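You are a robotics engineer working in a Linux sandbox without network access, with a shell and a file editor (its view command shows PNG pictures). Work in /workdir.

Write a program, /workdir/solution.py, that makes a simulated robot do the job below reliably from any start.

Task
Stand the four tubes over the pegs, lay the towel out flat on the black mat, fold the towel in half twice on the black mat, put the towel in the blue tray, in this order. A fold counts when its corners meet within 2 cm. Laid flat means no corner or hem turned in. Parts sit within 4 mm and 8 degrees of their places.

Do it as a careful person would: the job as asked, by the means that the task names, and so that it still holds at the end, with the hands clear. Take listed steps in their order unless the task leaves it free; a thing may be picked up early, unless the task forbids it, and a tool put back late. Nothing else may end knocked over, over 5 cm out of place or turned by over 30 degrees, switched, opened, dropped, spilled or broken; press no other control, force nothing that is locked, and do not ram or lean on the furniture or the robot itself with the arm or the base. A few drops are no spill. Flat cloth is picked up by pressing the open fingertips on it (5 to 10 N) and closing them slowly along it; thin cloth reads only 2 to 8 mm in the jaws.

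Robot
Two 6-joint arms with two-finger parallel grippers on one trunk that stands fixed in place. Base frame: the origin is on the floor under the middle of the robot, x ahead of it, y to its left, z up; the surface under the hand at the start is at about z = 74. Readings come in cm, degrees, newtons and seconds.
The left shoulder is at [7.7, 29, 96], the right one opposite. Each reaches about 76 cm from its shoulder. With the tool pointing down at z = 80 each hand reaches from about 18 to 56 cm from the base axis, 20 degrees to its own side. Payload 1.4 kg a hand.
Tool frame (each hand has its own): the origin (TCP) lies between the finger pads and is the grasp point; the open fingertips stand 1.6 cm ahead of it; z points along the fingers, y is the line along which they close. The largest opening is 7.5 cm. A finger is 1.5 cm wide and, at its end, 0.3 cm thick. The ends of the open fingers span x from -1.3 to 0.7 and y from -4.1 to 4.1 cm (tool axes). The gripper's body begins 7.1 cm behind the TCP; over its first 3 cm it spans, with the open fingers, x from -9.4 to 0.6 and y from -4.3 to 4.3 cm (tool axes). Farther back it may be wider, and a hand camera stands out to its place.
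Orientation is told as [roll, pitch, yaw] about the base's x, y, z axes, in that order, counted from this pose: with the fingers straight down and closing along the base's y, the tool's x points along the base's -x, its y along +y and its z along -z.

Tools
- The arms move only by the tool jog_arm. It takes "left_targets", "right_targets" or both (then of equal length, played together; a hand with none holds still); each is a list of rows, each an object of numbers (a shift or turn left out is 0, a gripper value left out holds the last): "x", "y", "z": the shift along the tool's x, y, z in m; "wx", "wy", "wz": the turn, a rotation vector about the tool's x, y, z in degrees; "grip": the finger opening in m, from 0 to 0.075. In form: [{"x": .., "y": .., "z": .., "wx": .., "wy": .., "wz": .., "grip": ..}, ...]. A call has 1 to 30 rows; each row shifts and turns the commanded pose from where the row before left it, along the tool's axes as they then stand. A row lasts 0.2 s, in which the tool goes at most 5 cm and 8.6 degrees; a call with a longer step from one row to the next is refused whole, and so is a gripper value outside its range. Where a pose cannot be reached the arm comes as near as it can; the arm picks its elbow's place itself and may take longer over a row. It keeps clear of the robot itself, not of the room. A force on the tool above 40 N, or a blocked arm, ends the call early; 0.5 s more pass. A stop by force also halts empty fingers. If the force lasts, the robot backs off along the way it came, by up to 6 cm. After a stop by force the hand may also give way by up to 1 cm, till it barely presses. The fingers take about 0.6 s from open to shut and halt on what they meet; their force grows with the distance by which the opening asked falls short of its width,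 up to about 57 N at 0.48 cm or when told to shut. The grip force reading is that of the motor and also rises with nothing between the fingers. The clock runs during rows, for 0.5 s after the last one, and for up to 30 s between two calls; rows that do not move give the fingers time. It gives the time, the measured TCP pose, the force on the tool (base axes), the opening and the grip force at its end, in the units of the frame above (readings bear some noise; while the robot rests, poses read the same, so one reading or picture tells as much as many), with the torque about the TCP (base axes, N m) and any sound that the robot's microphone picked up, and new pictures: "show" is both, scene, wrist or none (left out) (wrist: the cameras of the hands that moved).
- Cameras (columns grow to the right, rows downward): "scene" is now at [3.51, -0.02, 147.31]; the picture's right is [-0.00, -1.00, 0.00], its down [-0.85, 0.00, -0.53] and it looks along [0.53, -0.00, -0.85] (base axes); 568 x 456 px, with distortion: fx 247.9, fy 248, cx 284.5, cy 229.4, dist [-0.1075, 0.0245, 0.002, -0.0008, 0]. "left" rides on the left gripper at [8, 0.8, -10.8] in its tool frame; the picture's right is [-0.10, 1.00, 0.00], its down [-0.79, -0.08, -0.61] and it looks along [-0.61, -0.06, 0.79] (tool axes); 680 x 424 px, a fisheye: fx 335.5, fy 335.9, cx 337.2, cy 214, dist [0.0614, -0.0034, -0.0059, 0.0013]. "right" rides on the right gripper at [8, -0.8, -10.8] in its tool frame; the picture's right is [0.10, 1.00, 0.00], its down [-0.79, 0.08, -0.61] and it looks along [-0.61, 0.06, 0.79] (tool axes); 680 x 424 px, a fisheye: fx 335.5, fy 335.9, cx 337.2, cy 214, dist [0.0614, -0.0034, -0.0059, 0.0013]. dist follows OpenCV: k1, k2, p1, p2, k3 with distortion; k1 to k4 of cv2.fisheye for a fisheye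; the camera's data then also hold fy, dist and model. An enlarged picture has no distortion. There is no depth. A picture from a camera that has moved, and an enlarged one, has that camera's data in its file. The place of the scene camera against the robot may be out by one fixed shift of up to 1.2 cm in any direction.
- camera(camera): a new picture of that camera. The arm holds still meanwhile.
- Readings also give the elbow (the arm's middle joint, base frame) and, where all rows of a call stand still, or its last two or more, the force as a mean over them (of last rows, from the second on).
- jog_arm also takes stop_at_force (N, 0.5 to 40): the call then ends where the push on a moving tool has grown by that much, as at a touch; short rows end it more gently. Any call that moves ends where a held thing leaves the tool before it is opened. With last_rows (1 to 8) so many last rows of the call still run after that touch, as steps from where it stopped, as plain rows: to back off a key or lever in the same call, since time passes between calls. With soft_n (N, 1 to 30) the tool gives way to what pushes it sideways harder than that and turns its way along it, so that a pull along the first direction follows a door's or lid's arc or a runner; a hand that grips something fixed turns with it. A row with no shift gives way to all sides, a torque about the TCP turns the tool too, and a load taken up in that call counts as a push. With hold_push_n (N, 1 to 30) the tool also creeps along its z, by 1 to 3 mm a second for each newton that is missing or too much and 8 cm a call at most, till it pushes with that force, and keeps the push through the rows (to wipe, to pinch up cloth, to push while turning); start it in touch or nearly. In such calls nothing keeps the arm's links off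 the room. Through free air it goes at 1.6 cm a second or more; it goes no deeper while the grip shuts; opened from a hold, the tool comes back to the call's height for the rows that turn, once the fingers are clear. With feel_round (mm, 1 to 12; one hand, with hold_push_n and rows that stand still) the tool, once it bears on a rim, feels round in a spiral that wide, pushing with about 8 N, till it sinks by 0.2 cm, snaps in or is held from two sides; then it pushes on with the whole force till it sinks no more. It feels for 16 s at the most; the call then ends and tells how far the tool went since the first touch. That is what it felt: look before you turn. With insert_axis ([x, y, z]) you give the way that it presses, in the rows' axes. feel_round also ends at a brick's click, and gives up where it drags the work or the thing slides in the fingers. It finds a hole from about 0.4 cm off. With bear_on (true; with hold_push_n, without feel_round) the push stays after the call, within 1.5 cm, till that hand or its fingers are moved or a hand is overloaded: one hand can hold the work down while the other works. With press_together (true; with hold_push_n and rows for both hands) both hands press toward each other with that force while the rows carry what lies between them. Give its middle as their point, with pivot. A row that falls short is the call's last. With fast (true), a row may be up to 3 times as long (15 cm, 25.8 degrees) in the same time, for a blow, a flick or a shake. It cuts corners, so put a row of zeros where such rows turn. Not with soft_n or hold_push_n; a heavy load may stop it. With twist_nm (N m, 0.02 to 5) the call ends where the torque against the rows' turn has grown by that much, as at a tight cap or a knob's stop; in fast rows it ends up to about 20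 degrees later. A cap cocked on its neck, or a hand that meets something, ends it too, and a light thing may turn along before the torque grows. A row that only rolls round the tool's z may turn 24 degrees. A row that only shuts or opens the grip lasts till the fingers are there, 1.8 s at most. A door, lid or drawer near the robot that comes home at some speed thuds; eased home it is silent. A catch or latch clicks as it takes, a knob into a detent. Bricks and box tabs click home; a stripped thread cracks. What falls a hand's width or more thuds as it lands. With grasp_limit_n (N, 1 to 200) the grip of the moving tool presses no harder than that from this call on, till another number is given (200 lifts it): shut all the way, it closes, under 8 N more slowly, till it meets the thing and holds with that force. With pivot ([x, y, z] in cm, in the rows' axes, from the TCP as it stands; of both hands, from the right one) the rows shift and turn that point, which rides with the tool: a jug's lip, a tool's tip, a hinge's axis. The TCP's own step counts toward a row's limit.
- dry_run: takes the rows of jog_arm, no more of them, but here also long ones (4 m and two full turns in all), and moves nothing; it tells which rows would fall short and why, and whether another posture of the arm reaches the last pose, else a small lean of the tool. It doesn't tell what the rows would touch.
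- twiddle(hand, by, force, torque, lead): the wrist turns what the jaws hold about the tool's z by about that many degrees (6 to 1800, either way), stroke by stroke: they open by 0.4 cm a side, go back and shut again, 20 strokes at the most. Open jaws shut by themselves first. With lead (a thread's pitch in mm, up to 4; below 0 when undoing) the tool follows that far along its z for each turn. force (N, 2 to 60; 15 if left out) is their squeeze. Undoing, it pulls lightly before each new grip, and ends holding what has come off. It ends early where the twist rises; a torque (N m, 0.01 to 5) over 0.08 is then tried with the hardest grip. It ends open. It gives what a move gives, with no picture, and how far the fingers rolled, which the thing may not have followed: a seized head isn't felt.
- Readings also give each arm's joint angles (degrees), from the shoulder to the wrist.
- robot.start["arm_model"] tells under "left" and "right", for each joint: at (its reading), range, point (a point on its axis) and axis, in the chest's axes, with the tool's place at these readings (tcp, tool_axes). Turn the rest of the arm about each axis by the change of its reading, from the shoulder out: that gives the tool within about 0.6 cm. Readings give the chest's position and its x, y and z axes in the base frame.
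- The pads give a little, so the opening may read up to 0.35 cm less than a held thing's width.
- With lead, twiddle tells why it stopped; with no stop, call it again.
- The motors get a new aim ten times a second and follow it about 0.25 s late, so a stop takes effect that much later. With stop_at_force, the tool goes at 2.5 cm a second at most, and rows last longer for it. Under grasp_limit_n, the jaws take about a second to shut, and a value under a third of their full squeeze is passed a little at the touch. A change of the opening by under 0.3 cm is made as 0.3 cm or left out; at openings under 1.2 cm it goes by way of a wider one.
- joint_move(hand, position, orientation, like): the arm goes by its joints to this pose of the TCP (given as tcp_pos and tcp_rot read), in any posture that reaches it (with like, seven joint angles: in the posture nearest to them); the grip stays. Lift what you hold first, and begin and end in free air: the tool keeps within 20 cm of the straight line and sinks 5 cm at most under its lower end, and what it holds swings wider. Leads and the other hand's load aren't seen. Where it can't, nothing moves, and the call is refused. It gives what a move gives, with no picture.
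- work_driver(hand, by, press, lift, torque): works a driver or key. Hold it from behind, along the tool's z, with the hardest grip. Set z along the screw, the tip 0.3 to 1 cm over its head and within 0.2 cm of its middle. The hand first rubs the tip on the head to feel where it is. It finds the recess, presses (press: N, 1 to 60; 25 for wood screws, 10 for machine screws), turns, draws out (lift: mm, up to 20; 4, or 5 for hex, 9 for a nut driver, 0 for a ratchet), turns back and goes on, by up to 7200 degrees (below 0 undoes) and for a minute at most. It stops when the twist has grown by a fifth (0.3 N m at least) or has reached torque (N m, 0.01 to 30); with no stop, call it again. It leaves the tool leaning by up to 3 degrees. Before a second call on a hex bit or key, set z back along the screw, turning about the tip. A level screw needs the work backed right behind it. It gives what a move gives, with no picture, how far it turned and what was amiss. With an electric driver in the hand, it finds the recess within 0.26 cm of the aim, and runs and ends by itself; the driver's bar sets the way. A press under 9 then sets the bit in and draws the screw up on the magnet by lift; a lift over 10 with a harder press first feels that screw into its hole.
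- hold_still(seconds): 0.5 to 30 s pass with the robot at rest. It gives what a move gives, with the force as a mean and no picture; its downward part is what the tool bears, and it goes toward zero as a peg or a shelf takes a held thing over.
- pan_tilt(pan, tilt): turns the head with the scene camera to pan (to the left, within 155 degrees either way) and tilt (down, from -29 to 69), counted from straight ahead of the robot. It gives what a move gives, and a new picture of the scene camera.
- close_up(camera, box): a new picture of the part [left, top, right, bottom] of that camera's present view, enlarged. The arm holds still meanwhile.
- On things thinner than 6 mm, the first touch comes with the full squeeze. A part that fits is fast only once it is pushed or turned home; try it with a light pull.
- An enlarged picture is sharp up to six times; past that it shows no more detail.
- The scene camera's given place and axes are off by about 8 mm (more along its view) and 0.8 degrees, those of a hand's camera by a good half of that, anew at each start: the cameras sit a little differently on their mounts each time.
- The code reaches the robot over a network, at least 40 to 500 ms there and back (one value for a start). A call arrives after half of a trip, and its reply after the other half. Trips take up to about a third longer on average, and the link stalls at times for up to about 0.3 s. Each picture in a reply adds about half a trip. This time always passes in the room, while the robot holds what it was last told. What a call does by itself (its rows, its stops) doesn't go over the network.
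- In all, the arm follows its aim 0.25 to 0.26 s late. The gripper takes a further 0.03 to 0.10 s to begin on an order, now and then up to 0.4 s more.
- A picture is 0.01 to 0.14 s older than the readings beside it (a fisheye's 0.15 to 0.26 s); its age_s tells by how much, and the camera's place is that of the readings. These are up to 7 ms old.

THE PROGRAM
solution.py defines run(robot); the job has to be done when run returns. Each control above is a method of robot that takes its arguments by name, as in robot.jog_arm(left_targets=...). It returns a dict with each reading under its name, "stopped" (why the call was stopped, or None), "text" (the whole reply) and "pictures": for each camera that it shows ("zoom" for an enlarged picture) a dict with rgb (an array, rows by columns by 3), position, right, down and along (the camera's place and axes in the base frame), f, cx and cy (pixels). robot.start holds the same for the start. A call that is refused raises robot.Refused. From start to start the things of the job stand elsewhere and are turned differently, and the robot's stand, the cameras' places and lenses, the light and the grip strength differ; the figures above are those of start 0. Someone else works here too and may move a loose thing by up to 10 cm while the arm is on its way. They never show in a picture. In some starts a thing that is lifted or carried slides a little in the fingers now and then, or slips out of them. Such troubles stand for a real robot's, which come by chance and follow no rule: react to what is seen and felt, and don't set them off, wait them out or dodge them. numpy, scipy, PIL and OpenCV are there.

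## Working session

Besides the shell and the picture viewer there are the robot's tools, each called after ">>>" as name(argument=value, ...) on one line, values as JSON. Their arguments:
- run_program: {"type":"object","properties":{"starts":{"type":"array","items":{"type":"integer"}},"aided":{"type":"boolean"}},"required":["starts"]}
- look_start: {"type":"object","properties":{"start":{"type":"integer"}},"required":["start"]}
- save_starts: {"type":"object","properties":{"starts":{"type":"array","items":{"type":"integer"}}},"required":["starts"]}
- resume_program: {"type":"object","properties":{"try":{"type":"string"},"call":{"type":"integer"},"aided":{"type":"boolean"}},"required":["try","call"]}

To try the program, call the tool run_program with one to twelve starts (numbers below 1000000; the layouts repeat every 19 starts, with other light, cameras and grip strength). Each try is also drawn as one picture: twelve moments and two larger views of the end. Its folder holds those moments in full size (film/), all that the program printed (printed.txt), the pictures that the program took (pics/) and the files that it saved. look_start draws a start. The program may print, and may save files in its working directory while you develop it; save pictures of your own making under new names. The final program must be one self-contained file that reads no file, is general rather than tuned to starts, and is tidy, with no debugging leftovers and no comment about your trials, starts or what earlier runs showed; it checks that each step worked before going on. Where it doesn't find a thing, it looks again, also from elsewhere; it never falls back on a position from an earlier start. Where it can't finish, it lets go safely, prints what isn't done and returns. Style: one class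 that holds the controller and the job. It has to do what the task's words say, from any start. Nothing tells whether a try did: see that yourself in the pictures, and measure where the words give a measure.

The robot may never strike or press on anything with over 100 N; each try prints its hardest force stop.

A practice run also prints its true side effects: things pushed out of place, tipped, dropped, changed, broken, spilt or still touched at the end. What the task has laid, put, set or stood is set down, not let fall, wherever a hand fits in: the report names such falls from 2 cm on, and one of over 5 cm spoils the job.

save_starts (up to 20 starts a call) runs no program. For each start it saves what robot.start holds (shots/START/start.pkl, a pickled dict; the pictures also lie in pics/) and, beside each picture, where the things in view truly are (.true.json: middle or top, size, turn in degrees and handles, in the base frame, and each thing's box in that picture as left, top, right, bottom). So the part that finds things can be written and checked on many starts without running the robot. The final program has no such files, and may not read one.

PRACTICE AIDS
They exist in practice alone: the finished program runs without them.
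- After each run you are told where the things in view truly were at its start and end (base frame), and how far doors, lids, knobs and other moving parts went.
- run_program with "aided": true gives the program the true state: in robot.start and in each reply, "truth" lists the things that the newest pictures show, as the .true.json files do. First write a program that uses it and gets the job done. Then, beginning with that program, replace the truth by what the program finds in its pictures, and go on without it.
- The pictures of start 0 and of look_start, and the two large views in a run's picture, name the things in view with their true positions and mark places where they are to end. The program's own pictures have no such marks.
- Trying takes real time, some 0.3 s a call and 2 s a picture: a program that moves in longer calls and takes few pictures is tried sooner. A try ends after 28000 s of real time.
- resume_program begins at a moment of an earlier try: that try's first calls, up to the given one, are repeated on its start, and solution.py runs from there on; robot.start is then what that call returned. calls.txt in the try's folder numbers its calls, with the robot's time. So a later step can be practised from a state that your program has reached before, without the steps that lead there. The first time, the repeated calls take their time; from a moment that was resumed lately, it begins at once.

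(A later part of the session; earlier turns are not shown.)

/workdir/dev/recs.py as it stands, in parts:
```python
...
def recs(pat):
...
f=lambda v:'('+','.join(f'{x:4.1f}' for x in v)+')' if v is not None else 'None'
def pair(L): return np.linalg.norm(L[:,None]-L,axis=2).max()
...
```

```bash
cd /workdir && cat dev/recs.py dev/story.py dev/mixin.py; for d in runs/132_*; do echo == $d; grep -hE "REC|MISS|BAD|SAVED" $d/log.txt | cut -c1-60 | awk '{printf "%s | ", $0} END{print ""}' | sed 's/"round"[^|]*//g' | cut -c1-900; done
```

```text
import sys,glob,json,re,numpy as np
def recs(pat):
    out=[]
    for r in sorted(glob.glob('/workdir/runs/'+pat)):
        d={}
        for l in open(r+'/log.txt'):
            if ' REC ' in l:
                x=json.loads(l.split(' REC ')[1]); x={k:(np.array(v,float) if isinstance(v,list) else v) for k,v in x.items()}; x['run']=r; x['call']=int(l[1:].split()[0]); d.setdefault(x['round'],{})[x['tag']]=x
        out+=[(r.split('start')[1]+'.'+str(k),v) for k,v in d.items()]
    return out
f=lambda v:'('+','.join(f'{x:4.1f}' for x in v)+')' if v is not None else 'None'
def pair(L): return np.linalg.norm(L[:,None]-L,axis=2).max()
if __name__=='__main__':
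  RS=recs(sys.argv[1]); what=sys.argv[2] if len(sys.argv)>2 else '12t'
  if '1' in what:
    print('fold1: short | base moved L,R | true err L, R | measured L,R (vs base est)')
    for n,d in RS:
        if 'fold1' not in d: continue
        a,b=d['flat'],d['fold1']; L=b['L']; F=a['F']
        print(f"{n:5}",b['P']['short'],'near',f(F[0][:2]),'mv',f((L[3]-a['L'][3])),f((L[0]-a['L'][0])),'| err',f(L[2]-L[3]),f(L[1]-L[0]),'| meas',*[f((b[k]-F[i])[:2]) if b[k] is not None else None for i,k in enumerate(('TL','TR'))],round(b['area']))
  if '2' in what:
    print('fold2: extra | L1 moved | L2-L1, L3-L1, L4-L1 | pair | meas')
    for n,d in RS:
        if 'fold2' not in d: continue
        a,b=d['fold1'],d['fold2']; L=b['L']
        print(f"{n:5}",b['P']['extra'],'mv',f((L[0]-a['L'][0])[:2]),'|',*[f(L[i]-L[0]) for i in (1,2,3)],f'| {pair(L):.1f} | meas',f((b['T']-d['flat']['F'][1])[:2]) if b['T'] is not None else None,round(b['area']))
  if 't' in what:
    print('tray: deep | change of L2-L1, L3-L1, L4-L1 | pair | L1 in tray | fit err')
    for n,d in RS:
        if 'tray' not in d or d['tray']['L'] is None: continue
        a,b=d['fold2'],d['tray']; L=b['L']; A=a['L']; t=b['true']
        print(f"{n:5}",b['P']['deep'],'|',*[f(L[i]-L[0]-A[i]+A[0]) for i in (1,2,3)],f'| {pair(A):.1f}->{pair(L):.1f} |',*([f((L[0]-t[:3])),f((b['p']-t[:3])[:2]),round(b['yaw']-t[3])] if t is not None else []),round(b['area']))
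import sys,glob,re
for r in sorted(glob.glob('/workdir/runs/'+sys.argv[1])):
    out=[]
    for l in open(r+'/log.txt'):
        if m:=re.search(r'shot \S+ (\w+) \[\[.*\]\] ([\d.]+)',l):
            if m[1]!='hung': out.append(f"| {m[1]}={m[2]}")
        elif m:=re.search(r'STYLE \((.*?)\) (.*)',l): out.append('S'+m[1].replace(', ','/')+('e' if 'True' in m[2] else ''))
        elif m:=re.search(r'PINCH.* w ([\d.]+)',l): out.append(m[1])
        elif m:=re.search(r'MARK hung ([\d.]+)',l): out.append(f"w{float(m[1]):.0f}")
        elif m:=re.search(r'BLOCKED (.*)',l): out.append('SLIP' if 'left the tool' in m[1] else 'BLOCK:'+m[1][:60])
        elif 'CRASH' in l: out.append('CRASH')
    print(r[-11:],' '.join(out))

import pickle, time, sys, os
np.set_printoptions(precision=2, suppress=True, linewidth=200)
class Dev(Job):
    def __init__(self, robot):
        super().__init__(robot); self.calls = 0; self.t0 = time.time(); self.logf = open('log.txt', 'w'); self.tag = ''
        os.makedirs('v', exist_ok=True)
    def log(self, *a):
        print(f"[{self.calls} t={self.now.get('t')} rt={time.time()-self.t0:.0f}]", *a, file=self.logf, flush=True)
    def call(self, tool, **kw):
        r = super().call(tool, **kw); self.calls += 1
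        known = ('left_', 'right_', 'chest', 'head pan', 'left joints', 'right joints')
        odd = {k: v for k, v in r.items() if not k.startswith(known) and k not in ('t', 'text', 'pictures', 'truth', 'taken', 'stops so far') and v}
        if odd: self.log('ODD', tool, odd)
        return r
    def look(self, camera, box=None):
        v = super().look(camera, box)
        d = {k: x for k, x in v.items() if k != 'rgb'}; d['truth'] = self.now.get('truth'); d['mat'] = self.mat; d['gain'] = self.gains[camera]
        d['hands'] = {h: self.pose(h) for h in HANDS}; d['widths'] = {h: self.now.get(h + '_width') for h in HANDS}
        name = f'v/{self.calls:04d}_{camera}' + ('' if box is None else '_z')
        pickle.dump(d, open(name + '.pkl', 'wb')); cv2.imwrite(name + '.png', np.round(v['rgb'] / d['gain'])[:, :, ::-1].astype(np.uint8)); self.last = v['name'] = name
        return v
    def say(self, h, tag=''):
        p, R = self.pose(h); g, G = self.aim(h)
        self.log(tag, h, 'tip', self.tip(h), 'err', p - g, 'z', R[:, 2], 'x', R[:, 0], 'F', np.array(self.now[h + '_contact_force']), 'w', self.now[h + '_width'], 'g', self.now[h + '_gripper_force'])
    def save(self, name):
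        d = {k: v for k, v in self.__dict__.items() if k not in ('robot', 'logf', 't0', 'nudges')}
        pickle.dump(d, open(f'state_{name}.pkl', 'wb')); self.log('SAVED', name)
    def restore(self, run, name):
        self.__dict__.update(pickle.load(open(f'/workdir/runs/{run}/state_{name}.pkl', 'rb')))
        self.now.update(self.robot.start)
        if isinstance(self.obstacles, dict): self.obstacles = list(self.obstacles.values())
    def truth(self, name):
        return [t for t in (self.now.get('truth') or []) if t['name'] == name]
    def cal(self, p):
        T = np.array(self.mat_true)
        return (np.asarray(p, float) - T) @ self.turn([0, 0, self.mat[2]]).T + [self.mat[0], self.mat[1], MAT_Z]
    def corners_true(self):
        t = self.truth('towel')
        if self.truth('black mat'): self.mat_true = self.truth('black mat')[0]['top']
        return (self.cal(t[0]['own_corners']), t[0]['lies_open']) if t else (None, None)
    def note(self, tag):
        c, o = self.corners_true()
        self.log('shot', self.last, tag, '[[]]' if c is None else c.round(1).tolist(), o or 0, None if c is None else np.linalg.norm(c - np.roll(c, -1, 0), axis=1))
    def shot(self, pts, tag):
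        v = self.close_look(self.overview, pts); self.note(tag); return v
    def hang(self):
        w = super().hang(); self.log('MARK hung', w); return w
    def trail(self, hand):
        self.log('TRAIL', hand, self.now[hand + '_width']); super().trail(hand)
    def put_down(self):
        self.log('BLOCKED', sys.exc_info()[1]); super().put_down()
    def see_towel(self, z=MAT_Z + 0.3, tag=None):
        plan = super().see_towel(z); self.note(tag or self.tag or 'see')
        self.log('corners', round(plan['area']), [(c['tip'][:2].round(1).tolist(), round(c['doubt'], 1), round(c['missing'], 1)) for c in plan['corners']])
        return plan
    def lift(self, holds, *a):
        ok = super().lift(holds, *a)
        for h in holds: self.say(h, f'PINCH {ok} room {holds[h]["room"]:.1f} at {holds[h]["tip"]}')
        return ok
    @property
    def no(self): return int(os.getcwd().split('start')[-1])
    @property
    def run_no(self): return int(os.getcwd().split('/')[-1][:3])
    def true_scene(self):
        self.look('scene'); self.corners_true(); self.see_tubes()
    def see_tubes(self):
        b = super().see_tubes(); self.log('BENCH', b['covered'], len(b['pegs']), [t[:2].round(1).tolist() for t in b['tubes']]); return b
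    def move_tube(self, hand, tube, peg, height, A, B):
        self.log('PLAN', tube, peg, height, 'lean', round(np.degrees(np.arcsin(-A[2, 0]))), 'heads', [round(float(self.heading(F[:, 1]) - 90)) for F in (A, B)], 'rooms', self.room(hand, (tube + height * UP, A)).round(1), self.room(hand, (peg + height * UP, B)).round(1))
        super().move_tube(hand, tube, peg, height, A, B)
    def review_tube(self, hand, view):
        a = self.tube; super().review_tube(hand, view); self.log('REVIEW', a[0], self.tube[0] - a[0], self.tube[1] - a[1], 'foot', self.held_tube(hand)[0], 'err', self.pose(hand)[0] - self.aim(hand)[0])
    def fit_peg(self, view, foot, *a):
        g = super().fit_peg(view, foot, *a)
        if a: self.log('PEG', g if g is None else g - foot)
        return g
    def fit_tube(self, view, foot, axis=UP, doubt=(1, 1, .01, .01, .01)):
        g = super().fit_tube(view, foot, axis, doubt)
        if doubt[2] == 0.5: self.log('TUBE', g and (g[0] - foot, g[2]))
        return g
def run(robot):
    j = Dev(robot)
    try: main(j)
    except Exception as e:
        import traceback; j.log('CRASH', traceback.format_exc()); print('CRASH', repr(e)[:80])
== runs/132_start132
[58 t=72.1 rt=125] SAVED cal | [62 t=78.1 rt=132] REC {"tag": "heap", | [230 t=400.4 rt=1063] REC {"tag": "flat", | [230 t=400.4 rt=1063] SAVED flat0 | [246 t=419.4 rt=1112] REC {"tag": "base", | [248 t=422.6 rt=1120] REC {"tag": "base", | [273 t=464.4 rt=1206] REC {"tag": "fold1", | [287 t=483.8 rt=1244] REC {"tag": "fold11", | [287 t=483.8 rt=1244] SAVED fold10 | [335 t=545.9 rt=1426] REC {"tag": "fold2", | [335 t=545.9 rt=1426] SAVED fold20 | [479 t=813.8 rt=1952] REC {"tag": "flat", | [479 t=813.8 rt=1952] SAVED flat1 | [495 t=832.9 rt=1975] REC {"tag": "base", | [497 t=836.2 rt=1981] REC {"tag":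 "base", | [521 t=870.6 rt=2026] REC {"tag": "fold1", | [534 t=887.6 rt=2045] REC {"tag": "fold11", | [534 t=887.6 rt=2045] SAVED fold11 | [585 t=959.2 rt=2148] REC {"tag": "fold2", | [585 t=959.2 rt=2148] SAVED fold21 | [607 t=990.0 rt=2206] REC {"tag": "tray", | [611 t=993.6 rt=2208] REC {"
== runs/132_start133
[55 t=77.8 rt=119] SAVED cal | [59 t=84.1 rt=129] REC {"tag": "heap", | [191 t=348.5 rt=909] REC {"tag": "flat", | [191 t=348.5 rt=909] SAVED flat0 | [207 t=370.8 rt=959] REC {"tag": "base", | [209 t=374.1 rt=973] REC {"tag": "base", | [236 t=415.3 rt=1063] REC {"tag": "fold1", | [236 t=415.3 rt=1063] SAVED fold10 | [287 t=494.4 rt=1225] REC {"tag": "fold2", | [287 t=494.4 rt=1225] SAVED fold20 | [309 t=527.0 rt=1323] REC {"tag": "tray", | [311 t=529.7 rt=1326] REC {"tag": "tray2", | [312 t=531.5 rt=1327] SAVED tray0 | [316 t=534.7 rt=1333] REC {"tag": "heap", | [580 t=1096.7 rt=2292] REC {"tag": "flat", | [580 t=1096.7 rt=2292] SAVED flat1 | [600 t=1132.0 rt=2323] MISS fold1 | 
== runs/132_start134
[58 t=95.2 rt=150] SAVED cal | [62 t=104.1 rt=161] REC {"tag": "heap", | [433 t=894.1 rt=1947] REC {"tag": "flat", | [433 t=894.1 rt=1947] SAVED flat0 | [447 t=917.0 rt=1977] REC {"tag": "base", | [449 t=921.0 rt=1985] REC {"tag": "base", | [473 t=963.7 rt=2038] REC {"tag": "fold1", | [473 t=963.7 rt=2038] SAVED fold10 | [519 t=1046.8 rt=2147] REC {"tag": "fold2", | [519 t=1046.8 rt=2147] SAVED fold20 | [542 t=1087.7 rt=2225] REC {"tag": "tray", | [544 t=1090.8 rt=2227] REC {"tag": "tray2", | [545 t=1093.1 rt=2228] SAVED tray0 | 
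== runs/132_start135
[58 t=82.6 rt=117] SAVED cal | [62 t=89.7 rt=124] REC {"tag": "heap", | [208 t=381.4 rt=990] REC {"tag": "flat", | [208 t=381.4 rt=991] SAVED flat0 | [222 t=402.6 rt=1032] REC {"tag": "base", | [224 t=406.3 rt=1042] REC {"tag": "base", | [249 t=447.2 rt=1129] REC {"tag": "fold1", | [249 t=447.2 rt=1129] SAVED fold10 | [297 t=525.0 rt=1316] REC {"tag": "fold2", | [312 t=548.4 rt=1369] REC {"tag": "fold21", | [325 t=570.1 rt=1428] REC {"tag": "fold22", | [325 t=570.1 rt=1428] BAD fold2 | [854 t=1729.4 rt=3184] REC {"tag": "flat", | [854 t=1729.4 rt=3184] SAVED flat1 | [874 t=1764.9 rt=3217] MISS fold1 | 
== runs/132_start136
[58 t=80.1 rt=125] SAVED cal | [62 t=87.2 rt=133] REC {"tag": "heap", | [289 t=520.9 rt=1451] REC {"tag": "flat", | [289 t=520.9 rt=1451] SAVED flat0 | [305 t=543.3 rt=1498] REC {"tag": "base", | [307 t=546.6 rt=1509] REC {"tag": "base", | [331 t=584.1 rt=1593] REC {"tag": "fold1", | [331 t=584.1 rt=1593] SAVED fold10 | [378 t=658.0 rt=1745] REC {"tag": "fold2", | [390 t=676.6 rt=1777] REC {"tag": "fold21", | [390 t=676.6 rt=1777] SAVED fold20 | [413 t=709.6 rt=1834] REC {"tag": "tray", | [415 t=711.8 rt=1836] REC {"tag": "tray2", | [416 t=713.6 rt=1837] SAVED tray0 | [420 t=716.2 rt=1841] REC {"tag": "heap", | [691 t=1228.0 rt=2573] REC {"tag": "flat", | [691 t=1228.0 rt=2573] SAVED flat1 | [707 t=1249.5 rt=2598] REC {"tag": "base", | [709 t=1252.7 rt=2604] REC {"tag": "base", | [735 t=1290.8 rt=2657] REC {"tag": "fold1", | [735 t=1290.8 rt=2657] SAVED fold11 | [784 t=1366.6 rt=2767] RE
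== runs/132_start137
[58 t=76.3 rt=120] SAVED cal | [62 t=83.0 rt=128] REC {"tag": "heap", | [86 t=123.2 rt=222] REC {"tag": "heap", | 
== runs/132_start138
[58 t=79.8 rt=126] SAVED cal | [62 t=86.6 rt=133] REC {"tag": "heap", | [348 t=700.5 rt=1709] REC {"tag": "flat", | [348 t=700.5 rt=1709] SAVED flat0 | [363 t=721.2 rt=1740] REC {"tag": "base", | [365 t=724.3 rt=1746] REC {"tag": "base", | [390 t=761.8 rt=1804] REC {"tag": "fold1", | [403 t=781.7 rt=1827] REC {"tag": "fold11", | [403 t=781.7 rt=1827] SAVED fold10 | [455 t=857.6 rt=1966] REC {"tag": "fold2", | [469 t=878.4 rt=1994] REC {"tag": "fold21", | [469 t=878.4 rt=1994] BAD fold2 | 
== runs/132_start139
[58 t=97.7 rt=128] SAVED cal | [62 t=106.4 rt=138] REC {"tag": "heap", | [404 t=873.2 rt=1850] REC {"tag": "flat", | [404 t=873.2 rt=1850] SAVED flat0 | [419 t=898.1 rt=1880] REC {"tag": "base", | [421 t=902.2 rt=1888] REC {"tag": "base", | [445 t=945.0 rt=1968] REC {"tag": "fold1", | [445 t=945.0 rt=1968] SAVED fold10 | [491 t=1031.9 rt=2082] REC {"tag": "fold2", | [504 t=1057.6 rt=2105] REC {"tag": "fold21", | [504 t=1057.6 rt=2105] SAVED fold20 | [526 t=1095.5 rt=2164] REC {"tag": "tray", | [528 t=1098.6 rt=2166] REC {"tag": "tray2", | [529 t=1101.0 rt=2167] SAVED tray0 | 
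== runs/132_start140
[58 t=80.5 rt=110] SAVED cal | [62 t=87.7 rt=118] REC {"tag": "heap", | [220 t=427.9 rt=974] REC {"tag": "flat", | [220 t=427.9 rt=975] SAVED flat0 | [235 t=448.3 rt=1008] REC {"tag": "base", | [237 t=451.6 rt=1020] REC {"tag": "base", | [261 t=489.2 rt=1081] REC {"tag": "fold1", | [261 t=489.2 rt=1081] SAVED fold10 | [307 t=559.7 rt=1248] REC {"tag": "fold2", | [322 t=584.0 rt=1289] REC {"tag": "fold21", | [322 t=584.0 rt=1289] SAVED fold20 | [344 t=617.8 rt=1396] REC {"tag": "tray", | [346 t=620.4 rt=1399] REC {"tag": "tray2", | [347 t=622.2 rt=1401] SAVED tray0 | [351 t=625.2 rt=1407] REC {"tag": "heap", | [510 t=929.7 rt=1911] REC {"tag": "flat", | [510 t=929.7 rt=1911] SAVED flat1 | [525 t=949.4 rt=1933] REC {"tag": "base", | [527 t=952.9 rt=1940] REC {"tag": "base", | [551 t=990.5 rt=1986] REC {"tag": "fold1", | [551 t=990.5 rt=1986] SAVED fold11 | [599 t=1058.2 rt=2086] REC {"tag"
== runs/132_start141
[58 t=86.5 rt=131] SAVED cal | [62 t=94.7 rt=142] REC {"tag": "heap", | [201 t=381.0 rt=953] REC {"tag": "flat", | [201 t=381.0 rt=953] SAVED flat0 | [215 t=401.7 rt=1003] REC {"tag": "base", | [217 t=405.4 rt=1016] REC {"tag": "base", | [242 t=445.2 rt=1110] REC {"tag": "fold1", | [242 t=445.2 rt=1110] SAVED fold10 | [293 t=526.6 rt=1319] REC {"tag": "fold2", | [293 t=526.6 rt=1319] BAD fold2 | [441 t=855.3 rt=1950] REC {"tag": "flat", | [441 t=855.3 rt=1950] SAVED flat1 | [456 t=878.3 rt=1982] REC {"tag": "base", | [458 t=882.0 rt=1989] REC {"tag": "base", | [483 t=922.1 rt=2039] REC {"tag": "fold1", | [498 t=945.0 rt=2065] REC {"tag": "fold11", | [498 t=945.0 rt=2065] SAVED fold11 | [548 t=1030.3 rt=2192] REC {"tag": "fold2", | [562 t=1055.1 rt=2219] REC {"tag": "fold21", | [575 t=1076.3 rt=2240] REC {"tag": "fold22", | [575 t=1076.3 rt=2240]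 SAVED fold21 | [596 t=1110.9 rt=2293] REC 
== runs/132_start142
[58 t=87.1 rt=126] SAVED cal | [62 t=94.7 rt=136] REC {"tag": "heap", | [303 t=599.0 rt=1475] REC {"tag": "flat", | [303 t=599.0 rt=1475] SAVED flat0 | [319 t=623.3 rt=1529] REC {"tag": "base", | [321 t=627.1 rt=1542] REC {"tag": "base", | [348 t=668.5 rt=1635] REC {"tag": "fold1", | [348 t=668.5 rt=1635] SAVED fold10 | [397 t=749.0 rt=1785] REC {"tag": "fold2", | [410 t=770.8 rt=1813] REC {"tag": "fold21", | [410 t=770.8 rt=1813] SAVED fold20 | [433 t=808.0 rt=1878] REC {"tag": "tray", | [435 t=811.1 rt=1882] REC {"tag": "tray2", | [436 t=813.2 rt=1884] SAVED tray0 | 
== runs/132_start143
[58 t=78.7 rt=115] SAVED cal | [62 t=85.4 rt=123] REC {"tag": "heap", | [264 t=480.2 rt=1160] REC {"tag": "flat", | [264 t=480.2 rt=1160] SAVED flat0 | [278 t=501.3 rt=1202] REC {"tag": "base", | [280 t=504.7 rt=1211] REC {"tag": "base", | [303 t=541.9 rt=1296] REC {"tag": "fold1", | [317 t=562.8 rt=1337] REC {"tag": "fold11", | [317 t=562.8 rt=1337] SAVED fold10 | [371 t=634.7 rt=1530] REC {"tag": "fold2", | [385 t=656.4 rt=1561] REC {"tag": "fold21", | [398 t=677.1 rt=1598] REC {"tag": "fold22", | [398 t=677.1 rt=1598] SAVED fold20 | [419 t=707.5 rt=1658] REC {"tag": "tray", | [423 t=711.2 rt=1660] REC {"tag": "tray2", | [424 t=713.0 rt=1661] SAVED tray0 | [428 t=715.9 rt=1665] REC {"tag": "heap", | [624 t=1088.7 rt=2192] REC {"tag": "flat", | [624 t=1088.7 rt=2192] SAVED flat1 | [640 t=1110.3 rt=2214] REC {"tag": "base", | [642 t=1113.8 rt=2220] REC {"tag": "base", | [667 t=1149.4 rt=
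```

```bash
cd /workdir && cat > dev/r2.py <<'E'
import sys; sys.path.insert(0,'/workdir/dev')
from recs import *
RS=recs(sys.argv[1])
for n,d in RS:
    if 'flat' not in d: continue
    a=d['flat']; F=a['F']; P=a['P']
    print(f"== {n} P",{k:v for k,v in P.items() if k in ('inset','bias','tilt2')},'near',f(F[0][:2]),f(F[1][:2]),'far',f(F[2][:2]),f(F[3][:2]),'miss',a['missing'])
    for t in ('fold1','fold11','fold12'):
        if t in d:
            b=d[t]; L=b['L']
            print(f"  {t:7}",'mv',f((L[3]-a['L'][3])[:2]),f((L[0]-a['L'][0])[:2]),'| err',f(L[2]-L[3]),f(L[1]-L[0]),'| off',f(b['off'][0][:2]),f(b['off'][1][:2]),'meas-true',f((b['TL']-L[2])[:2]),f((b['TR']-L[1])[:2]),round(b['area']))
    for t in ('fold2','fold21','fold22','tray','tray2'):
        if t in d and d[t]['L'] is not None:
            b=d[t]; L=b['L']
            print(f"  {t:7}",*[f(L[i]-L[0]) for i in (1,2,3)],f'| {pair(L):.1f} |',*(['L1-est',f((L[0]-F[1])[:2]),'off',f(b['off'][:2]),'m-t',f((b['T']-L[3])[:2]),b['seen']] if 'off' in b else []),round(b['area']) if 'area' in b else '')
E
python3 dev/r2.py '132_*'; python3 dev/story.py '132_*'
```

```text
== 132.0 P {'inset': 1.5, 'bias': 0.4, 'tilt2': 7} near (27.3,19.5) (28.2,-13.9) far (53.2,19.2) (54.0,-13.9) miss [-0.07  0.31  0.5   0.16]
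  fold1   mv (-0.1, 0.3) ( 0.2,-0.1) | err (-0.6,-1.4, 0.4) (-0.1,-1.2, 0.2) | off (-0.6,-0.2) (-0.6,-0.3) meas-true (-0.2, 0.4) (-0.1, 0.1) 452
  fold11  mv (-0.1, 0.3) ( 0.2,-0.1) | err (-0.3,-1.4, 0.7) ( 0.4,-1.2, 0.5) | off (-0.3,-0.3) (-0.1,-0.4) meas-true (-0.2, 0.4) (-0.2,-0.0) 450
  fold2   ( 0.0,-1.0, 0.0) ( 0.0,-1.5, 0.6) (-0.6, 0.4, 1.2) | 2.1 | L1-est ( 0.3, 0.2) off (-0.1, 0.4) m-t ( 0.7,-0.4) 1.0 230
== 132.1 P {'inset': 1.5, 'bias': 0.9, 'tilt2': 0} near (28.8,19.6) (27.4,-13.8) far (54.8,17.8) (52.9,-15.7) miss [ 0.09  0.82  0.47 -0.23]
  fold1   mv ( 0.0, 0.0) (-0.2,-0.4) | err (-1.2,-2.0, 0.6) (-0.5,-1.7,-0.3) | off (-0.5,-0.5) (-0.4,-0.1) meas-true (-0.1, 0.5) ( 0.4, 0.2) 447
  fold11  mv ( 0.0, 0.0) (-0.2,-0.4) | err (-1.1,-2.0, 0.6) (-0.5,-1.7,-0.3) | off (-0.3,-0.5) (-0.4,-0.1) meas-true ( 0.0, 0.5) ( 0.3, 0.2) 447
  fold2   (-0.4,-1.5,-0.1) ( 0.1,-1.1, 0.6) ( 0.3,-0.7, 1.0) | 1.6 | L1-est ( 0.1, 0.4) off ( 0.1,-0.3) m-t ( 0.1,-0.1) 1.0 211
  tray    (-0.1,-1.4, 0.8) ( 0.1,-1.0, 0.7) (-0.1, 0.0, 0.8) | 1.6 | 222
  tray2   (-0.1,-1.4, 0.8) ( 0.1,-1.0, 0.7) (-0.1, 0.0, 0.8) | 1.6 | 
== 133.0 P {'inset': 1.5, 'bias': 0.9, 'tilt2': 7} near (33.2,16.9) (33.1,-16.1) far (58.3,16.4) (58.5,-16.6) miss [0.14 0.26 0.2  0.39]
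  fold1   mv ( 0.1, 0.5) ( 0.0, 0.0) | err (-0.5,-1.3, 0.8) ( 0.1,-1.3, 0.2) | off (-0.2,-0.4) (-0.2, 0.1) meas-true (-0.1,-0.1) ( 0.0, 0.5) 448
  fold2   (-0.3,-0.9, 0.2) ( 0.1,-0.4, 0.3) (-0.1, 0.3, 0.8) | 1.4 | L1-est (-0.2, 0.1) off (-0.2, 0.4) m-t ( 0.3,-0.0) 1.0 215
  tray    (-0.7,-0.6, 0.3) (-0.1,-0.2, 0.4) (-0.3, 0.2, 0.8) | 1.0 | 214
  tray2   (-0.7,-0.6, 0.3) (-0.1,-0.2, 0.4) (-0.3, 0.2, 0.8) | 1.0 | 
== 133.1 P {'inset': 2.5, 'bias': 0.4, 'tilt2': 0} near (33.2,16.8) (32.8,-16.4) far (58.6,15.6) (58.2,-17.4) miss [ 0.17  0.37  0.51 -0.31]
== 134.0 P {'inset': 2.5, 'bias': 0.4, 'tilt2': 7} near (31.2,11.1) (30.2,-21.7) far (56.9, 9.6) (55.9,-23.4) miss [ 0.29  0.92  0.18 -0.23]
  fold1   mv ( 0.1, 0.5) ( 0.2, 0.0) | err (-1.0,-1.2,-0.4) (-0.8,-1.7, 0.9) | off (-0.4,-0.3) (-0.0,-0.4) meas-true ( 0.1, 0.0) ( 0.4,-0.2) 446
  fold2   (-0.8,-2.4, 0.3) (-0.7,-2.7, 1.3) (-0.8,-1.6, 1.4) | 3.1 | L1-est ( 0.8, 1.1) off ( 0.0,-0.3) m-t ( 0.2, 0.1) 1.0 224
  tray    (-0.2,-1.9, 0.3) (-0.2,-2.0, 1.5) (-2.4, 1.4, 1.6) | 4.2 | 232
  tray2   (-0.2,-1.9, 0.3) (-0.2,-2.0, 1.5) (-2.4, 1.4, 1.6) | 4.2 | 
== 135.0 P {'inset': 2.5, 'bias': 0.9, 'tilt2': 7} near (32.6,16.5) (32.8,-16.2) far (58.0,16.4) (58.2,-16.3) miss [-0.13  0.25  0.05 -0.32]
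  fold1   mv ( 0.0, 0.1) ( 0.0,-0.1) | err (-0.5,-1.0, 1.0) ( 0.7,-1.7, 0.3) | off (-0.1, 0.1) ( 0.2, 0.0) meas-true (-0.1, 0.0) (-0.1, 0.8) 446
  fold2   ( 0.3,-1.4,-0.1) (-0.1,-0.4, 0.3) ( 0.9, 1.0, 0.5) | 2.5 | L1-est (-0.1,-0.0) off (-0.4, 0.9) m-t (-0.9,-0.2) 1.55 216
  fold21  ( 0.3,-1.5,-0.1) (-0.1,-0.5, 0.4) ( 1.3, 0.4, 0.8) | 2.3 | L1-est (-0.1,-0.0) off (-0.7, 0.5) m-t (-1.7, 0.1) 1.0 216
  fold22  ( 0.3,-1.5,-0.1) ( 0.2,-0.8, 0.5) ( 1.5, 0.1, 1.7) | 2.7 | L1-est (-0.1,-0.0) off (-0.2, 0.1) m-t (-1.4,-0.1) 0.45 213
== 135.1 P {'inset': 1.5, 'bias': 0.4, 'tilt2': 7} near (33.4,16.4) (32.1,-16.6) far (58.9,14.6) (57.6,-18.7) miss [0.28 0.69 0.15 0.18]
== 136.0 P {'inset': 1.5, 'bias': 0.4, 'tilt2': 0} near (28.3,16.4) (31.4,-16.6) far (53.9,18.2) (56.5,-14.9) miss [0.42 0.7  0.08 0.48]
  fold1   mv ( 0.6, 0.7) (-0.5, 0.4) | err (-0.6,-0.8,-0.2) ( 0.2,-0.3, 0.1) | off (-0.1, 0.0) (-0.3, 0.1) meas-true ( 0.1, 0.3) (-0.0, 0.0) 436
  fold2   ( 0.2,-0.4, 0.0) ( 5.6, 4.0, 0.1) ( 1.7,-0.3, 0.9) | 6.9 | L1-est (-0.1, 0.3) off (-0.5,-0.3) m-t (-1.9, 0.0) 1.0 209
  fold21  ( 0.5,-0.1,-0.1) ( 6.2, 4.3, 0.0) ( 2.0, 0.2, 0.6) | 7.5 | L1-est (-0.1, 0.3) off ( 0.2, 0.4) m-t (-1.6, 0.1) 1.0 209
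  tray    ( 0.2,-0.4, 0.0) ( 6.6, 3.5,-0.2) ( 1.7,-0.2, 0.8) | 7.5 | 219
  tray2   ( 0.2,-0.4, 0.0) ( 6.6, 3.5,-0.2) ( 1.7,-0.2, 0.8) | 7.5 | 
== 136.1 P {'inset': 1.5, 'bias': 0.9, 'tilt2': 7} near (28.9,17.0) (30.8,-16.2) far (54.5,17.4) (55.8,-15.7) miss [0.23 0.47 0.19 0.31]
  fold1   mv (-0.4, 0.1) (-0.3, 0.1) | err (-0.3,-1.3,-0.2) ( 0.7,-1.0, 0.1) | off ( 0.0, 0.2) ( 0.1, 0.2) meas-true ( 0.1, 0.3) (-0.2, 0.2) 438
  fold2   ( 0.6,-0.9, 0.1) ( 1.8,-0.5, 0.5) ( 1.0,-0.8, 0.2) | 1.9 | L1-est (-0.2, 0.2) off ( 0.0, 0.1) m-t (-0.7, 0.7) 1.0 204
  tray    ( 0.5,-1.0, 0.1) ( 1.7,-0.6, 0.7) ( 0.8,-1.0, 0.2) | 1.9 | 212
  tray2   ( 0.5,-1.0, 0.1) ( 1.7,-0.6, 0.7) ( 0.8,-1.0, 0.2) | 1.9 | 
== 138.0 P {'inset': 2.5, 'bias': 0.4, 'tilt2': 0} near (27.7,16.9) (27.5,-16.8) far (52.6,16.3) (52.5,-17.4) miss [ 0.18  0.41  0.37 -0.45]
  fold1   mv (-1.2,-0.1) ( 0.5,-0.8) | err ( 0.3,-1.1, 0.1) ( 0.5,-0.9, 0.1) | off (-0.2,-0.7) (-0.5, 0.1) meas-true (-0.7, 0.2) ( 0.0, 0.1) 451
  fold11  mv (-1.2,-0.1) ( 0.7,-0.7) | err ( 0.3,-1.1, 0.1) ( 0.8,-1.3,-0.5) | off (-0.3,-0.6) (-0.1, 0.1) meas-true (-0.8, 0.3) (-0.1, 0.4) 456
  fold2   ( 1.1,-1.2, 0.1) ( 0.1,-0.1, 0.2) ( 1.8, 0.9, 0.6) | 2.3 | L1-est ( 0.3, 0.2) off (-0.6, 1.2) m-t (-1.4,-0.1) 1.0 231
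  fold21  ( 1.4,-1.6, 0.1) ( 0.4,-0.7, 0.1) ( 1.5,-0.3, 0.6) | 2.1 | L1-est ( 0.3, 0.2) off ( 0.2,-0.0) m-t (-0.3,-0.1) 0.45 232
== 139.0 P {'inset': 2.5, 'bias': 0.9, 'tilt2': 0} near (32.0,16.9) (32.9,-16.4) far (57.8,16.9) (58.5,-16.3) miss [ 0.67  0.58  0.04 -0.08]
  fold1   mv (-0.3, 0.2) ( 0.3,-0.1) | err (-1.2,-1.5, 0.4) ( 0.6,-1.6, 0.3) | off (-0.3,-0.2) ( 0.2, 0.1) meas-true ( 0.2, 0.4) (-0.5, 0.6) 439
  fold2   ( 0.0,-1.4, 0.6) (-0.9,-0.3, 0.9) (-1.0, 0.8, 0.4) | 2.4 | L1-est ( 0.4, 0.0) off (-0.8, 0.9) m-t ( 0.2,-0.1) 1.0 220
  fold21  ( 0.0,-1.4, 0.6) (-0.9,-0.3, 0.9) (-0.1,-0.1, 1.1) | 1.5 | L1-est ( 0.4, 0.0) off ( 0.0,-0.0) m-t ( 0.1,-0.1) 1.0 221
  tray    ( 0.0,-1.5, 0.5) (-0.9,-0.3, 0.8) (-0.6, 0.7, 0.7) | 2.3 | 221
  tray2   ( 0.0,-1.5, 0.5) (-0.9,-0.3, 0.8) (-0.6, 0.7, 0.7) | 2.3 | 
== 140.0 P {'inset': 1.5, 'bias': 0.4, 'tilt2': 7} near (30.5,19.6) (30.8,-13.1) far (55.4,19.4) (56.3,-13.4) miss [0.51 0.21 0.2  0.12]
  fold1   mv (-0.4, 0.2) ( 0.8,-0.3) | err (-0.6,-1.0, 1.0) ( 0.1,-0.9,-0.2) | off (-0.2,-0.1) (-0.4,-0.2) meas-true (-0.1,-0.1) (-0.0, 0.2) 436
  fold2   ( 0.2,-1.0,-0.2) ( 1.4, 0.7, 0.0) (-1.2, 1.1, 0.8) | 2.7 | L1-est ( 0.6,-0.1) off (-1.1, 1.2) m-t ( 0.5, 0.1) 1.0 226
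  fold21  ( 0.2,-1.2,-0.4) ( 1.4, 0.5,-0.3) (-0.3,-0.4, 0.4) | 2.1 | L1-est ( 0.7,-0.0) off (-0.4, 0.2) m-t ( 0.2, 0.4) 1.0 224
  tray    ( 0.5,-0.7, 0.8) ( 1.5, 0.5,-0.8) ( 0.4, 0.6, 1.1) | 2.2 | 238
  tray2   ( 0.5,-0.7, 0.8) ( 1.5, 0.5,-0.8) ( 0.4, 0.6, 1.1) | 2.2 | 
== 140.1 P {'inset': 1.5, 'bias': 0.9, 'tilt2': 0} near (32.7,18.9) (31.7,-14.1) far (58.4,17.6) (57.4,-15.7) miss [0.36 0.58 0.49 0.3 ]
  fold1   mv ( 0.0, 0.1) (-0.1, 0.0) | err (-1.0,-1.3, 1.1) ( 0.3,-1.7, 0.1) | off (-0.2,-0.2) ( 0.2,-0.3) meas-true (-0.3,-0.1) ( 0.1, 0.2) 445
  fold2   ( 0.1,-1.6,-0.2) (-0.4,-0.3, 0.2) ( 1.3, 1.8, 1.4) | 3.9 | L1-est ( 0.2, 0.4) off ( 0.7, 0.7) m-t (-0.6,-1.6) 1.0 235
  fold21  ( 0.1,-1.7,-0.3) (-0.9,-0.8, 0.0) ( 0.6, 1.2, 1.6) | 3.5 | L1-est ( 0.2, 0.3) off ( 0.1, 0.1) m-t (-0.5,-1.5) 1.0 236
== 141.0 P {'inset': 1.5, 'bias': 0.9, 'tilt2': 7} near (29.8,16.9) (28.0,-16.4) far (55.6,14.9) (53.6,-18.2) miss [-0.07  0.47  0.44 -0.11]
  fold1   mv ( 0.1, 0.0) ( 0.3,-0.1) | err (-0.6,-1.5, 0.2) ( 0.2,-1.5,-0.6) | off ( 0.2,-0.7) ( 0.4, 0.0) meas-true (-0.0,-0.0) ( 0.3, 0.4) 460
  fold2   ( 0.2,-1.9,-0.4) ( 0.0, 0.6, 0.8) ( 0.7, 1.9, 0.8) | 4.0 | L1-est ( 0.4, 0.2) off ( 0.4,-2.9) m-t (-0.2,-5.2) 0.27 227
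== 141.1 P {'inset': 2.5, 'bias': 0.4, 'tilt2': 0} near (27.2,17.5) (29.6,-15.9) far (53.0,18.5) (55.4,-14.8) miss [ 0.22  0.26 -0.25 -0.19]
  fold1   mv ( 0.0, 0.0) ( 0.6,-0.1) | err (-0.8,-0.8, 0.0) (-1.1,-0.7,-0.2) | off (-0.2,-0.2) (-1.3,-0.1) meas-true (-0.0, 0.4) ( 0.1, 0.4) 436
  fold11  mv ( 0.0, 0.0) ( 0.6,-0.1) | err (-0.8,-1.2, 0.1) ( 0.9,-1.0,-0.3) | off (-0.2,-0.6) ( 0.3,-0.3) meas-true (-0.0, 0.4) (-0.3, 0.4) 445
  fold2   ( 0.2,-1.1,-0.2) (-1.2, 1.2, 1.4) (-0.9, 1.5, 1.3) | 3.2 | L1-est ( 0.8,-0.0) off (-1.0, 1.5) m-t (-0.0,-0.0) 1.0 225
  fold21  ( 0.8,-2.2,-0.3) (-0.5,-0.2, 1.2) ( 0.4,-0.6, 0.9) | 2.8 | L1-est ( 0.9, 0.1) off ( 0.3,-0.5) m-t (-0.2, 0.0) 1.0 224
  fold22  ( 0.8,-2.2,-0.3) (-0.6, 0.0, 1.1) ( 0.1,-0.1, 0.8) | 3.0 | L1-est ( 0.9, 0.1) off (-0.1, 0.1) m-t (-0.2, 0.1) 1.0 226
  tray    ( 0.8,-1.2, 2.0) (-0.8, 0.0, 1.5) (-0.7, 0.7, 1.2) | 2.5 | 214
  tray2   ( 0.8,-1.2, 2.0) (-0.8, 0.0, 1.5) (-0.7, 0.7, 1.2) | 2.5 | 
== 142.0 P {'inset': 2.5, 'bias': 0.4, 'tilt2': 7} near (32.5,18.4) (30.5,-14.2) far (58.1,16.1) (55.8,-16.7) miss [-0.17  0.59 -0.04 -0.23]
  fold1   mv ( 0.1, 0.1) ( 0.0,-0.1) | err (-1.0,-1.2, 0.3) (-0.5,-2.0,-0.2) | off (-0.2,-0.5) (-0.3,-0.8) meas-true ( 0.1, 0.0) ( 0.6, 0.2) 435
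  fold2   (-0.5,-1.8, 0.0) ( 0.3,-1.2, 1.0) (-0.4, 0.5, 1.0) | 2.5 | L1-est (-0.1, 0.3) off (-0.4, 0.7) m-t ( 0.4,-0.4) 1.0 216
  fold21  (-0.1,-2.4,-0.3) ( 0.8,-2.1, 0.7) ( 0.3,-0.6, 1.0) | 2.4 | L1-est (-0.0, 0.4) off ( 0.3,-0.1) m-t ( 0.3,-0.2) 1.0 219
  tray    (-0.2,-1.8,-0.1) ( 0.8,-1.7, 1.0) (-0.3, 0.3, 1.3) | 2.5 | 217
  tray2   (-0.2,-1.8,-0.1) ( 0.8,-1.7, 1.0) (-0.3, 0.3, 1.3) | 2.5 | 
== 143.0 P {'inset': 2.5, 'bias': 0.9, 'tilt2': 7} near (30.8,18.6) (31.3,-14.7) far (56.3,18.4) (56.8,-14.8) miss [ 0.48  0.27  0.66 -0.2 ]
  fold1   mv (-0.1, 0.2) (-0.1,-0.1) | err (-0.3,-2.0, 1.7) (-0.7,-0.5, 0.1) | off (-0.5,-0.4) (-0.5, 0.3) meas-true (-0.7, 0.7) ( 0.7,-0.2) 441
  fold11  mv (-0.1, 0.2) ( 0.0, 0.0) | err ( 0.2,-1.9, 1.7) (-0.1,-0.8,-0.3) | off (-0.1,-0.3) ( 0.0, 0.2) meas-true (-0.8, 0.7) ( 0.5,-0.1) 446
  fold2   (-0.3,-1.2,-0.1) ( 0.1,-1.4, 0.0) (-1.4, 1.4, 1.3) | 3.4 | L1-est (-0.1, 0.1) off (-1.3, 1.0) m-t ( 0.4,-0.6) 1.0 224
  fold21  ( 0.3,-1.9,-0.4) ( 1.4,-2.6,-0.4) ( 1.1,-0.5, 1.5) | 3.0 | L1-est (-0.1, 0.2) off ( 0.6,-0.5) m-t (-0.2,-0.3) 1.0 226
  fold22  ( 0.3,-1.8,-0.4) ( 1.2,-2.2,-0.4) ( 0.0, 0.4, 1.4) | 3.4 | L1-est (-0.1, 0.2) off (-0.1, 0.2) m-t ( 0.1,-0.4) 1.0 221
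  tray    (-0.1,-1.7,-0.3) ( 0.9,-1.7,-0.1) (-0.4, 0.8, 1.3) | 3.1 | 222
  tray2   (-0.1,-1.7,-0.3) ( 0.9,-1.7,-0.1) (-0.4, 0.8, 1.3) | 3.1 | 
== 143.1 P {'inset': 1.5, 'bias': 0.4, 'tilt2': 7} near (31.4,18.4) (32.0,-14.7) far (57.2,18.1) (57.8,-15.1) miss [ 0.6   0.39  0.53 -0.45]
  fold1   mv ( 0.0, 0.2) ( 0.0,-0.1) | err ( 0.3,-1.0, 0.8) ( 1.0,-0.8,-0.5) | off ( 0.6,-0.6) ( 0.9,-0.1) meas-true (-0.5, 0.2) ( 0.2, 0.4) 459
  fold11  mv ( 0.0, 0.2) (-0.1,-0.1) | err (-0.1,-1.1, 1.1) ( 0.2,-0.9,-0.1) | off ( 0.2,-0.5) ( 0.1,-0.2) meas-true (-0.5, 0.3) ( 0.3, 0.3) 451
  fold2   ( 0.4,-1.3,-0.2) (-0.6, 0.5,-0.3) (-0.5, 0.9, 0.4) | 2.5 | L1-est ( 0.2,-0.2) off (-0.6, 0.7) m-t ( 0.1,-0.2) 1.0 226
  fold21  ( 1.5,-2.5,-0.1) ( 0.4,-0.7, 0.0) ( 0.4,-0.4, 0.8) | 2.9 | L1-est ( 0.2,-0.2) off ( 0.2,-0.5) m-t (-0.1, 0.0) 1.0 229
  tray    ( 1.5,-1.7, 1.8) ( 0.5,-0.7, 0.0) (-0.1, 0.4, 0.7) | 2.9 | 222
  tray2   ( 1.5,-1.7, 1.8) ( 0.5,-0.7, 0.0) (-0.1, 0.4, 0.7) | 2.9 | 
32_start132 | see=0.31 | see=0.23 0.26 0.29 w17 | see=0.42 0.24 0.19 w31 | see=0.98 0.19 0.22 w32 | see=0.98 0.26 0.19 w31 | see=0.99 0.26 0.67 w31 BLOCK:stopped in row 1 (left hand): the arm was blocked (forearm o | see=0.98 0.29 0.24 w30 | see=0.98 0.26 0.24 | fold1=0.91 | fold1=0.61 | fold1=0.54 | fold1=0.53 0.36 | fold2=0.28 SLIP | see=0.28 0.24 0.19 w18 | see=0.45 0.26 0.29 w33 | see=0.54 0.22 0.29 w32 | see=0.99 0.17 0.19 w31 | see=0.99 | see=1.0 0.14 0.29 | fold1=0.95 | fold1=0.62 | fold1=0.52 | fold1=0.52 0.29 | fold2=0.26 0.19 | tray=0.26
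32_start133 | see=0.31 | see=0.34 0.17 0.24 w24 | see=0.46 0.35 0.21 w31 | see=0.84 0.8 0.24 w31 | see=0.93 0.21 0.21 w31 | see=0.99 | see=0.99 0.24 0.21 | fold1=0.93 | fold1=0.61 | fold1=0.53 0.32 | fold2=0.26 0.42 | tray=0.26 | see=0.26 | see=0.25 0.21 0.17 w28 | see=0.58 0.35 0.17 w21 | see=0.32 0.17 0.17 w23 | see=0.8 0.21 0.1 w31 | see=0.99 0.24 0.21 w31 | see=1.0 0.24 0.17 w31 | see=1.0 0.17 0.21 w31 | see=0.99 0.24 0.21 w31 | see=1.0 0.24 0.24 w31 | see=0.99 | see=1.0 0.0 0.24
32_start134 | see=0.31 | see=0.24 0.18 0.0 | see=0.25 0.53 0.31 w24 | see=0.5 0.24 0.29 w21 | see=0.98 0.18 0.26 w24 | see=1.0 0.22 0.22 w31 | see=0.98 0.2 0.15 w31 | see=0.98 | see=0.98 0.18 0.22 w32 | see=0.99 0.24 0.2 w32 | see=0.98 | see=0.99 0.15 0.18 w31 | see=0.99 0.24 0.24 w32 | see=0.98 | see=0.98 0.15 0.18 w32 | see=0.91 0.22 0.22 w31 | see=0.98 | see=0.99 0.18 0.26 | fold1=0.95 | fold1=0.59 | fold1=0.53 0.4 | fold2=0.27 0.2 | tray=0.29
32_start135 | see=0.3 | see=0.29 0.11 0.2 w27 | see=0.48 0.15 0.24 w35 | see=0.52 0.2 0.18 w29 | see=0.9 0.24 0.2 w31 BLOCK:stopped in row 4 (right hand): the force on the tool passed  | see=0.99 | see=0.99 0.26 0.22 | fold1=0.95 | fold1=0.63 | fold1=0.53 0.33 | fold2=0.27 | fold2=0.26 | fold2=0.26 | see=0.26 BLOCK:a pose was out of reach | see=0.26 0.4 0.44 w15 | see=0.32 0.18 0.22 w29 | see=0.27 0.24 0.2 w42 | see=0.55 0.29 0.2 w27 BLOCK:a pose was out of reach | see=0.54 0.24 0.31 w36 | see=0.41 0.26 0.22 w29 | see=0.82 0.18 0.2 w29 | see=1.0 0.2 0.24 w31 | see=0.99 0.24 0.24 w31 | see=0.99 0.15 0.2 w31 | see=0.98 0.24 0.22 w31 | see=0.88 0.15 0.26 w32 | see=0.99 0.2 0.24 w32 | see=0.99 0.18 0.2 w31 | see=0.99 0.2 0.22 w32 | see=1.0 0.22 0.2 w31 | see=0.97 0.18 0.24 w32 | see=1.0 0.22 0.2 w31 | see=0.98 0.15 0.26 w32 | see=1.0 0.24 0.2 w31 | see=1.0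 | see=1.0 0.0 0.24
32_start136 | see=0.31 | see=0.25 0.25 0.19 w32 | see=0.53 0.27 0.19 w31 | see=0.57 0.19 0.23 SLIP | see=0.23 0.25 0.29 w31 | see=0.56 0.25 0.25 w37 | see=0.61 0.19 0.29 w31 | see=0.68 0.21 0.21 w31 | see=0.99 | see=0.99 0.15 0.19 | fold1=0.94 | fold1=0.58 | fold1=0.51 0.88 | fold2=0.26 | fold2=0.25 0.21 | tray=0.26 | see=0.26 | see=0.28 0.32 0.23 w35 | see=0.44 0.27 0.27 w36 | see=0.5 0.19 0.21 w33 | see=0.96 0.21 0.21 w30 | see=0.98 | see=0.99 0.19 0.25 w32 | see=1.0 0.21 0.23 w31 BLOCK:stopped in row 3 (left hand): the force on the tool passed i | see=0.96 0.21 0.19 w30 | see=0.96 0.27 0.23 w31 | see=0.98 | see=0.99 0.17 0.25 | fold1=0.91 | fold1=0.6 | fold1=0.51 0.36 | fold2=0.25 0.23 | tray=0.26
32_start137 | see=0.31 SLIP | see=0.24 | see=0.25 BLOCK:stopped in row 3 (left hand): the force on the tool passed i | see=0.25 0.35 0.0 | see=0.27 0.23 0.0 | see=0.25 0.35 0.0 | see=0.26 0.3 | see=0.35 0.17 0.0 | see=0.36 0.21 0.0 | see=0.37 0.21 0.29 w46 SLIP | see=0.51 0.23 0.35 w22 | see=0.33 0.36 | see=0.29 0.23 0.0 | see=0.31 0.3 0.0 | see=0.33 0.33 0.42 w17 | see=0.34 0.36 0.0 | see=0.32 0.22 0.16 w26 | see=0.53 0.18 0.14 w33 | see=0.69 0.2 0.16 w30 | see=0.98 0.17 0.17 w31 | see=0.98 0.17 0.2 w30 | see=0.99 0.17 0.12 SLIP | see=0.24 0.35 0.22 w17 | see=0.49 0.2 0.35 w33 | see=0.42 0.2 0.22 w25 | see=0.98 0.25 0.21 w23 | see=0.98 0.18 0.2 w30 | see=0.93 0.2 0.26 w31 | see=0.96 0.16 0.2 w32 | see=0.99 0.2 0.27 w31 CRASH
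32_start138 | see=0.31 | see=0.38 0.59 0.26 w27 | see=0.46 0.18 0.18 w23 | see=1.0 0.18 0.18 w32 | see=1.0 0.7 0.18 w32 | see=1.0 0.18 0.15 w32 | see=0.98 0.26 0.18 w32 | see=1.0 0.22 0.22 w32 | see=0.97 0.22 0.18 w32 | see=1.0 0.26 0.18 w32 | see=0.97 | see=0.97 0.22 0.18 w32 | see=1.0 0.22 0.22 w31 | see=1.0 0.26 0.22 | fold1=0.93 | fold1=0.62 | fold1=0.53 | fold1=0.53 0.33 | fold2=0.28 | fold2=0.28
32_start139 | see=0.31 | see=0.25 0.68 0.24 w25 | see=0.48 0.27 0.27 w31 | see=0.98 0.24 0.24 w31 | see=1.0 0.19 0.16 w31 | see=0.99 0.19 0.19 w31 | see=0.98 | see=0.99 0.27 0.19 w31 | see=1.0 0.24 0.27 w31 | see=1.0 | see=1.0 0.24 0.19 w31 | see=0.99 0.24 0.19 w31 | see=0.87 0.27 0.27 w31 | see=1.0 0.19 0.22 w31 | see=1.0 | see=1.0 0.27 0.27 | fold1=0.96 | fold1=0.63 | fold1=0.52 0.32 | fold2=0.28 | fold2=0.28 0.19 | tray=0.28
32_start140 | see=0.3 | see=0.22 0.23 0.33 w22 | see=0.4 0.23 0.25 w21 | see=0.38 0.65 0.28 w31 | see=0.52 0.2 0.25 w32 | see=1.0 0.23 0.2 w31 | see=0.99 | see=0.99 0.2 0.2 | fold1=0.94 | fold1=0.6 | fold1=0.51 0.8 | fold2=0.27 | fold2=0.27 0.07 | tray=0.27 | see=0.27 | see=0.33 0.25 0.03 | see=0.33 0.25 0.17 w33 | see=0.54 0.15 0.17 w29 | see=0.98 0.2 0.2 w31 | see=0.99 0.15 0.23 w31 | see=1.0 | see=1.0 0.25 0.25 | fold1=0.95 | fold1=0.6 | fold1=0.53 0.25 | fold2=0.29 | fold2=0.29 SLIP
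32_start141 | see=0.3 | see=0.34 0.16 0.16 w27 | see=0.53 0.15 0.15 w20 | see=0.98 0.26 0.2 w31 | see=0.97 0.16 0.26 w31 | see=0.99 | see=1.0 0.2 0.29 | fold1=0.96 | fold1=0.62 | fold1=0.52 0.38 | fold2=0.28 | see=0.28 0.69 0.23 w36 | see=0.56 0.18 0.2 w30 BLOCK:stopped in row 5 (right hand): the arm was blocked; the comm | see=0.75 0.24 0.2 w26 | see=0.91 0.16 0.23 w29 | see=0.98 0.24 0.18 w31 | see=0.99 | see=0.99 0.2 0.27 | fold1=0.93 | fold1=0.61 | fold1=0.52 | fold1=0.52 0.32 | fold2=0.27 | fold2=0.27 | fold2=0.27 0.18 | tray=0.27
32_start142 | see=0.3 | see=0.4 0.33 0.21 w28 | see=0.37 0.23 0.16 w27 | see=0.39 0.3 0.0 | see=0.38 0.29 0.29 w26 | see=0.57 0.2 0.18 w30 | see=0.83 0.26 0.2 w28 | see=0.91 0.18 0.16 w29 | see=0.91 0.2 0.21 w29 | see=0.91 0.16 0.16 w31 | see=0.98 | see=0.98 0.23 0.23 | fold1=0.94 | fold1=0.61 | fold1=0.51 0.34 | fold2=0.26 | fold2=0.26 0.18 | tray=0.27
32_start143 | see=0.3 | see=0.37 0.0 0.2 | see=0.38 0.0 0.23 | see=0.38 0.5 0.41 w21 | see=0.48 0.16 0.25 w19 | see=0.9 0.16 0.22 w31 | see=1.0 | see=0.99 0.16 0.22 w31 | see=0.98 0.2 0.18 w31 | see=1.0 | see=1.0 0.23 0.22 | fold1=0.94 | fold1=0.6 | fold1=0.51 | fold1=0.52 0.29 | fold2=0.28 | fold2=0.27 | fold2=0.27 0.23 | tray=0.27 | see=0.27 | see=0.41 0.18 0.23 w41 | see=0.56 0.2 0.2 w31 | see=0.7 0.18 0.22 w33 | see=0.89 0.23 0.16 w31 | see=0.97 0.22 0.2 w32 | see=1.0 0.23 0.23 w31 | see=0.99 | see=0.99 0.23 0.2 | fold1=0.96 | fold1=0.62 | fold1=0.53 | fold1=0.52 0.83 | fold2=0.28 | fold2=0.28 0.23 | tray=0.27
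```

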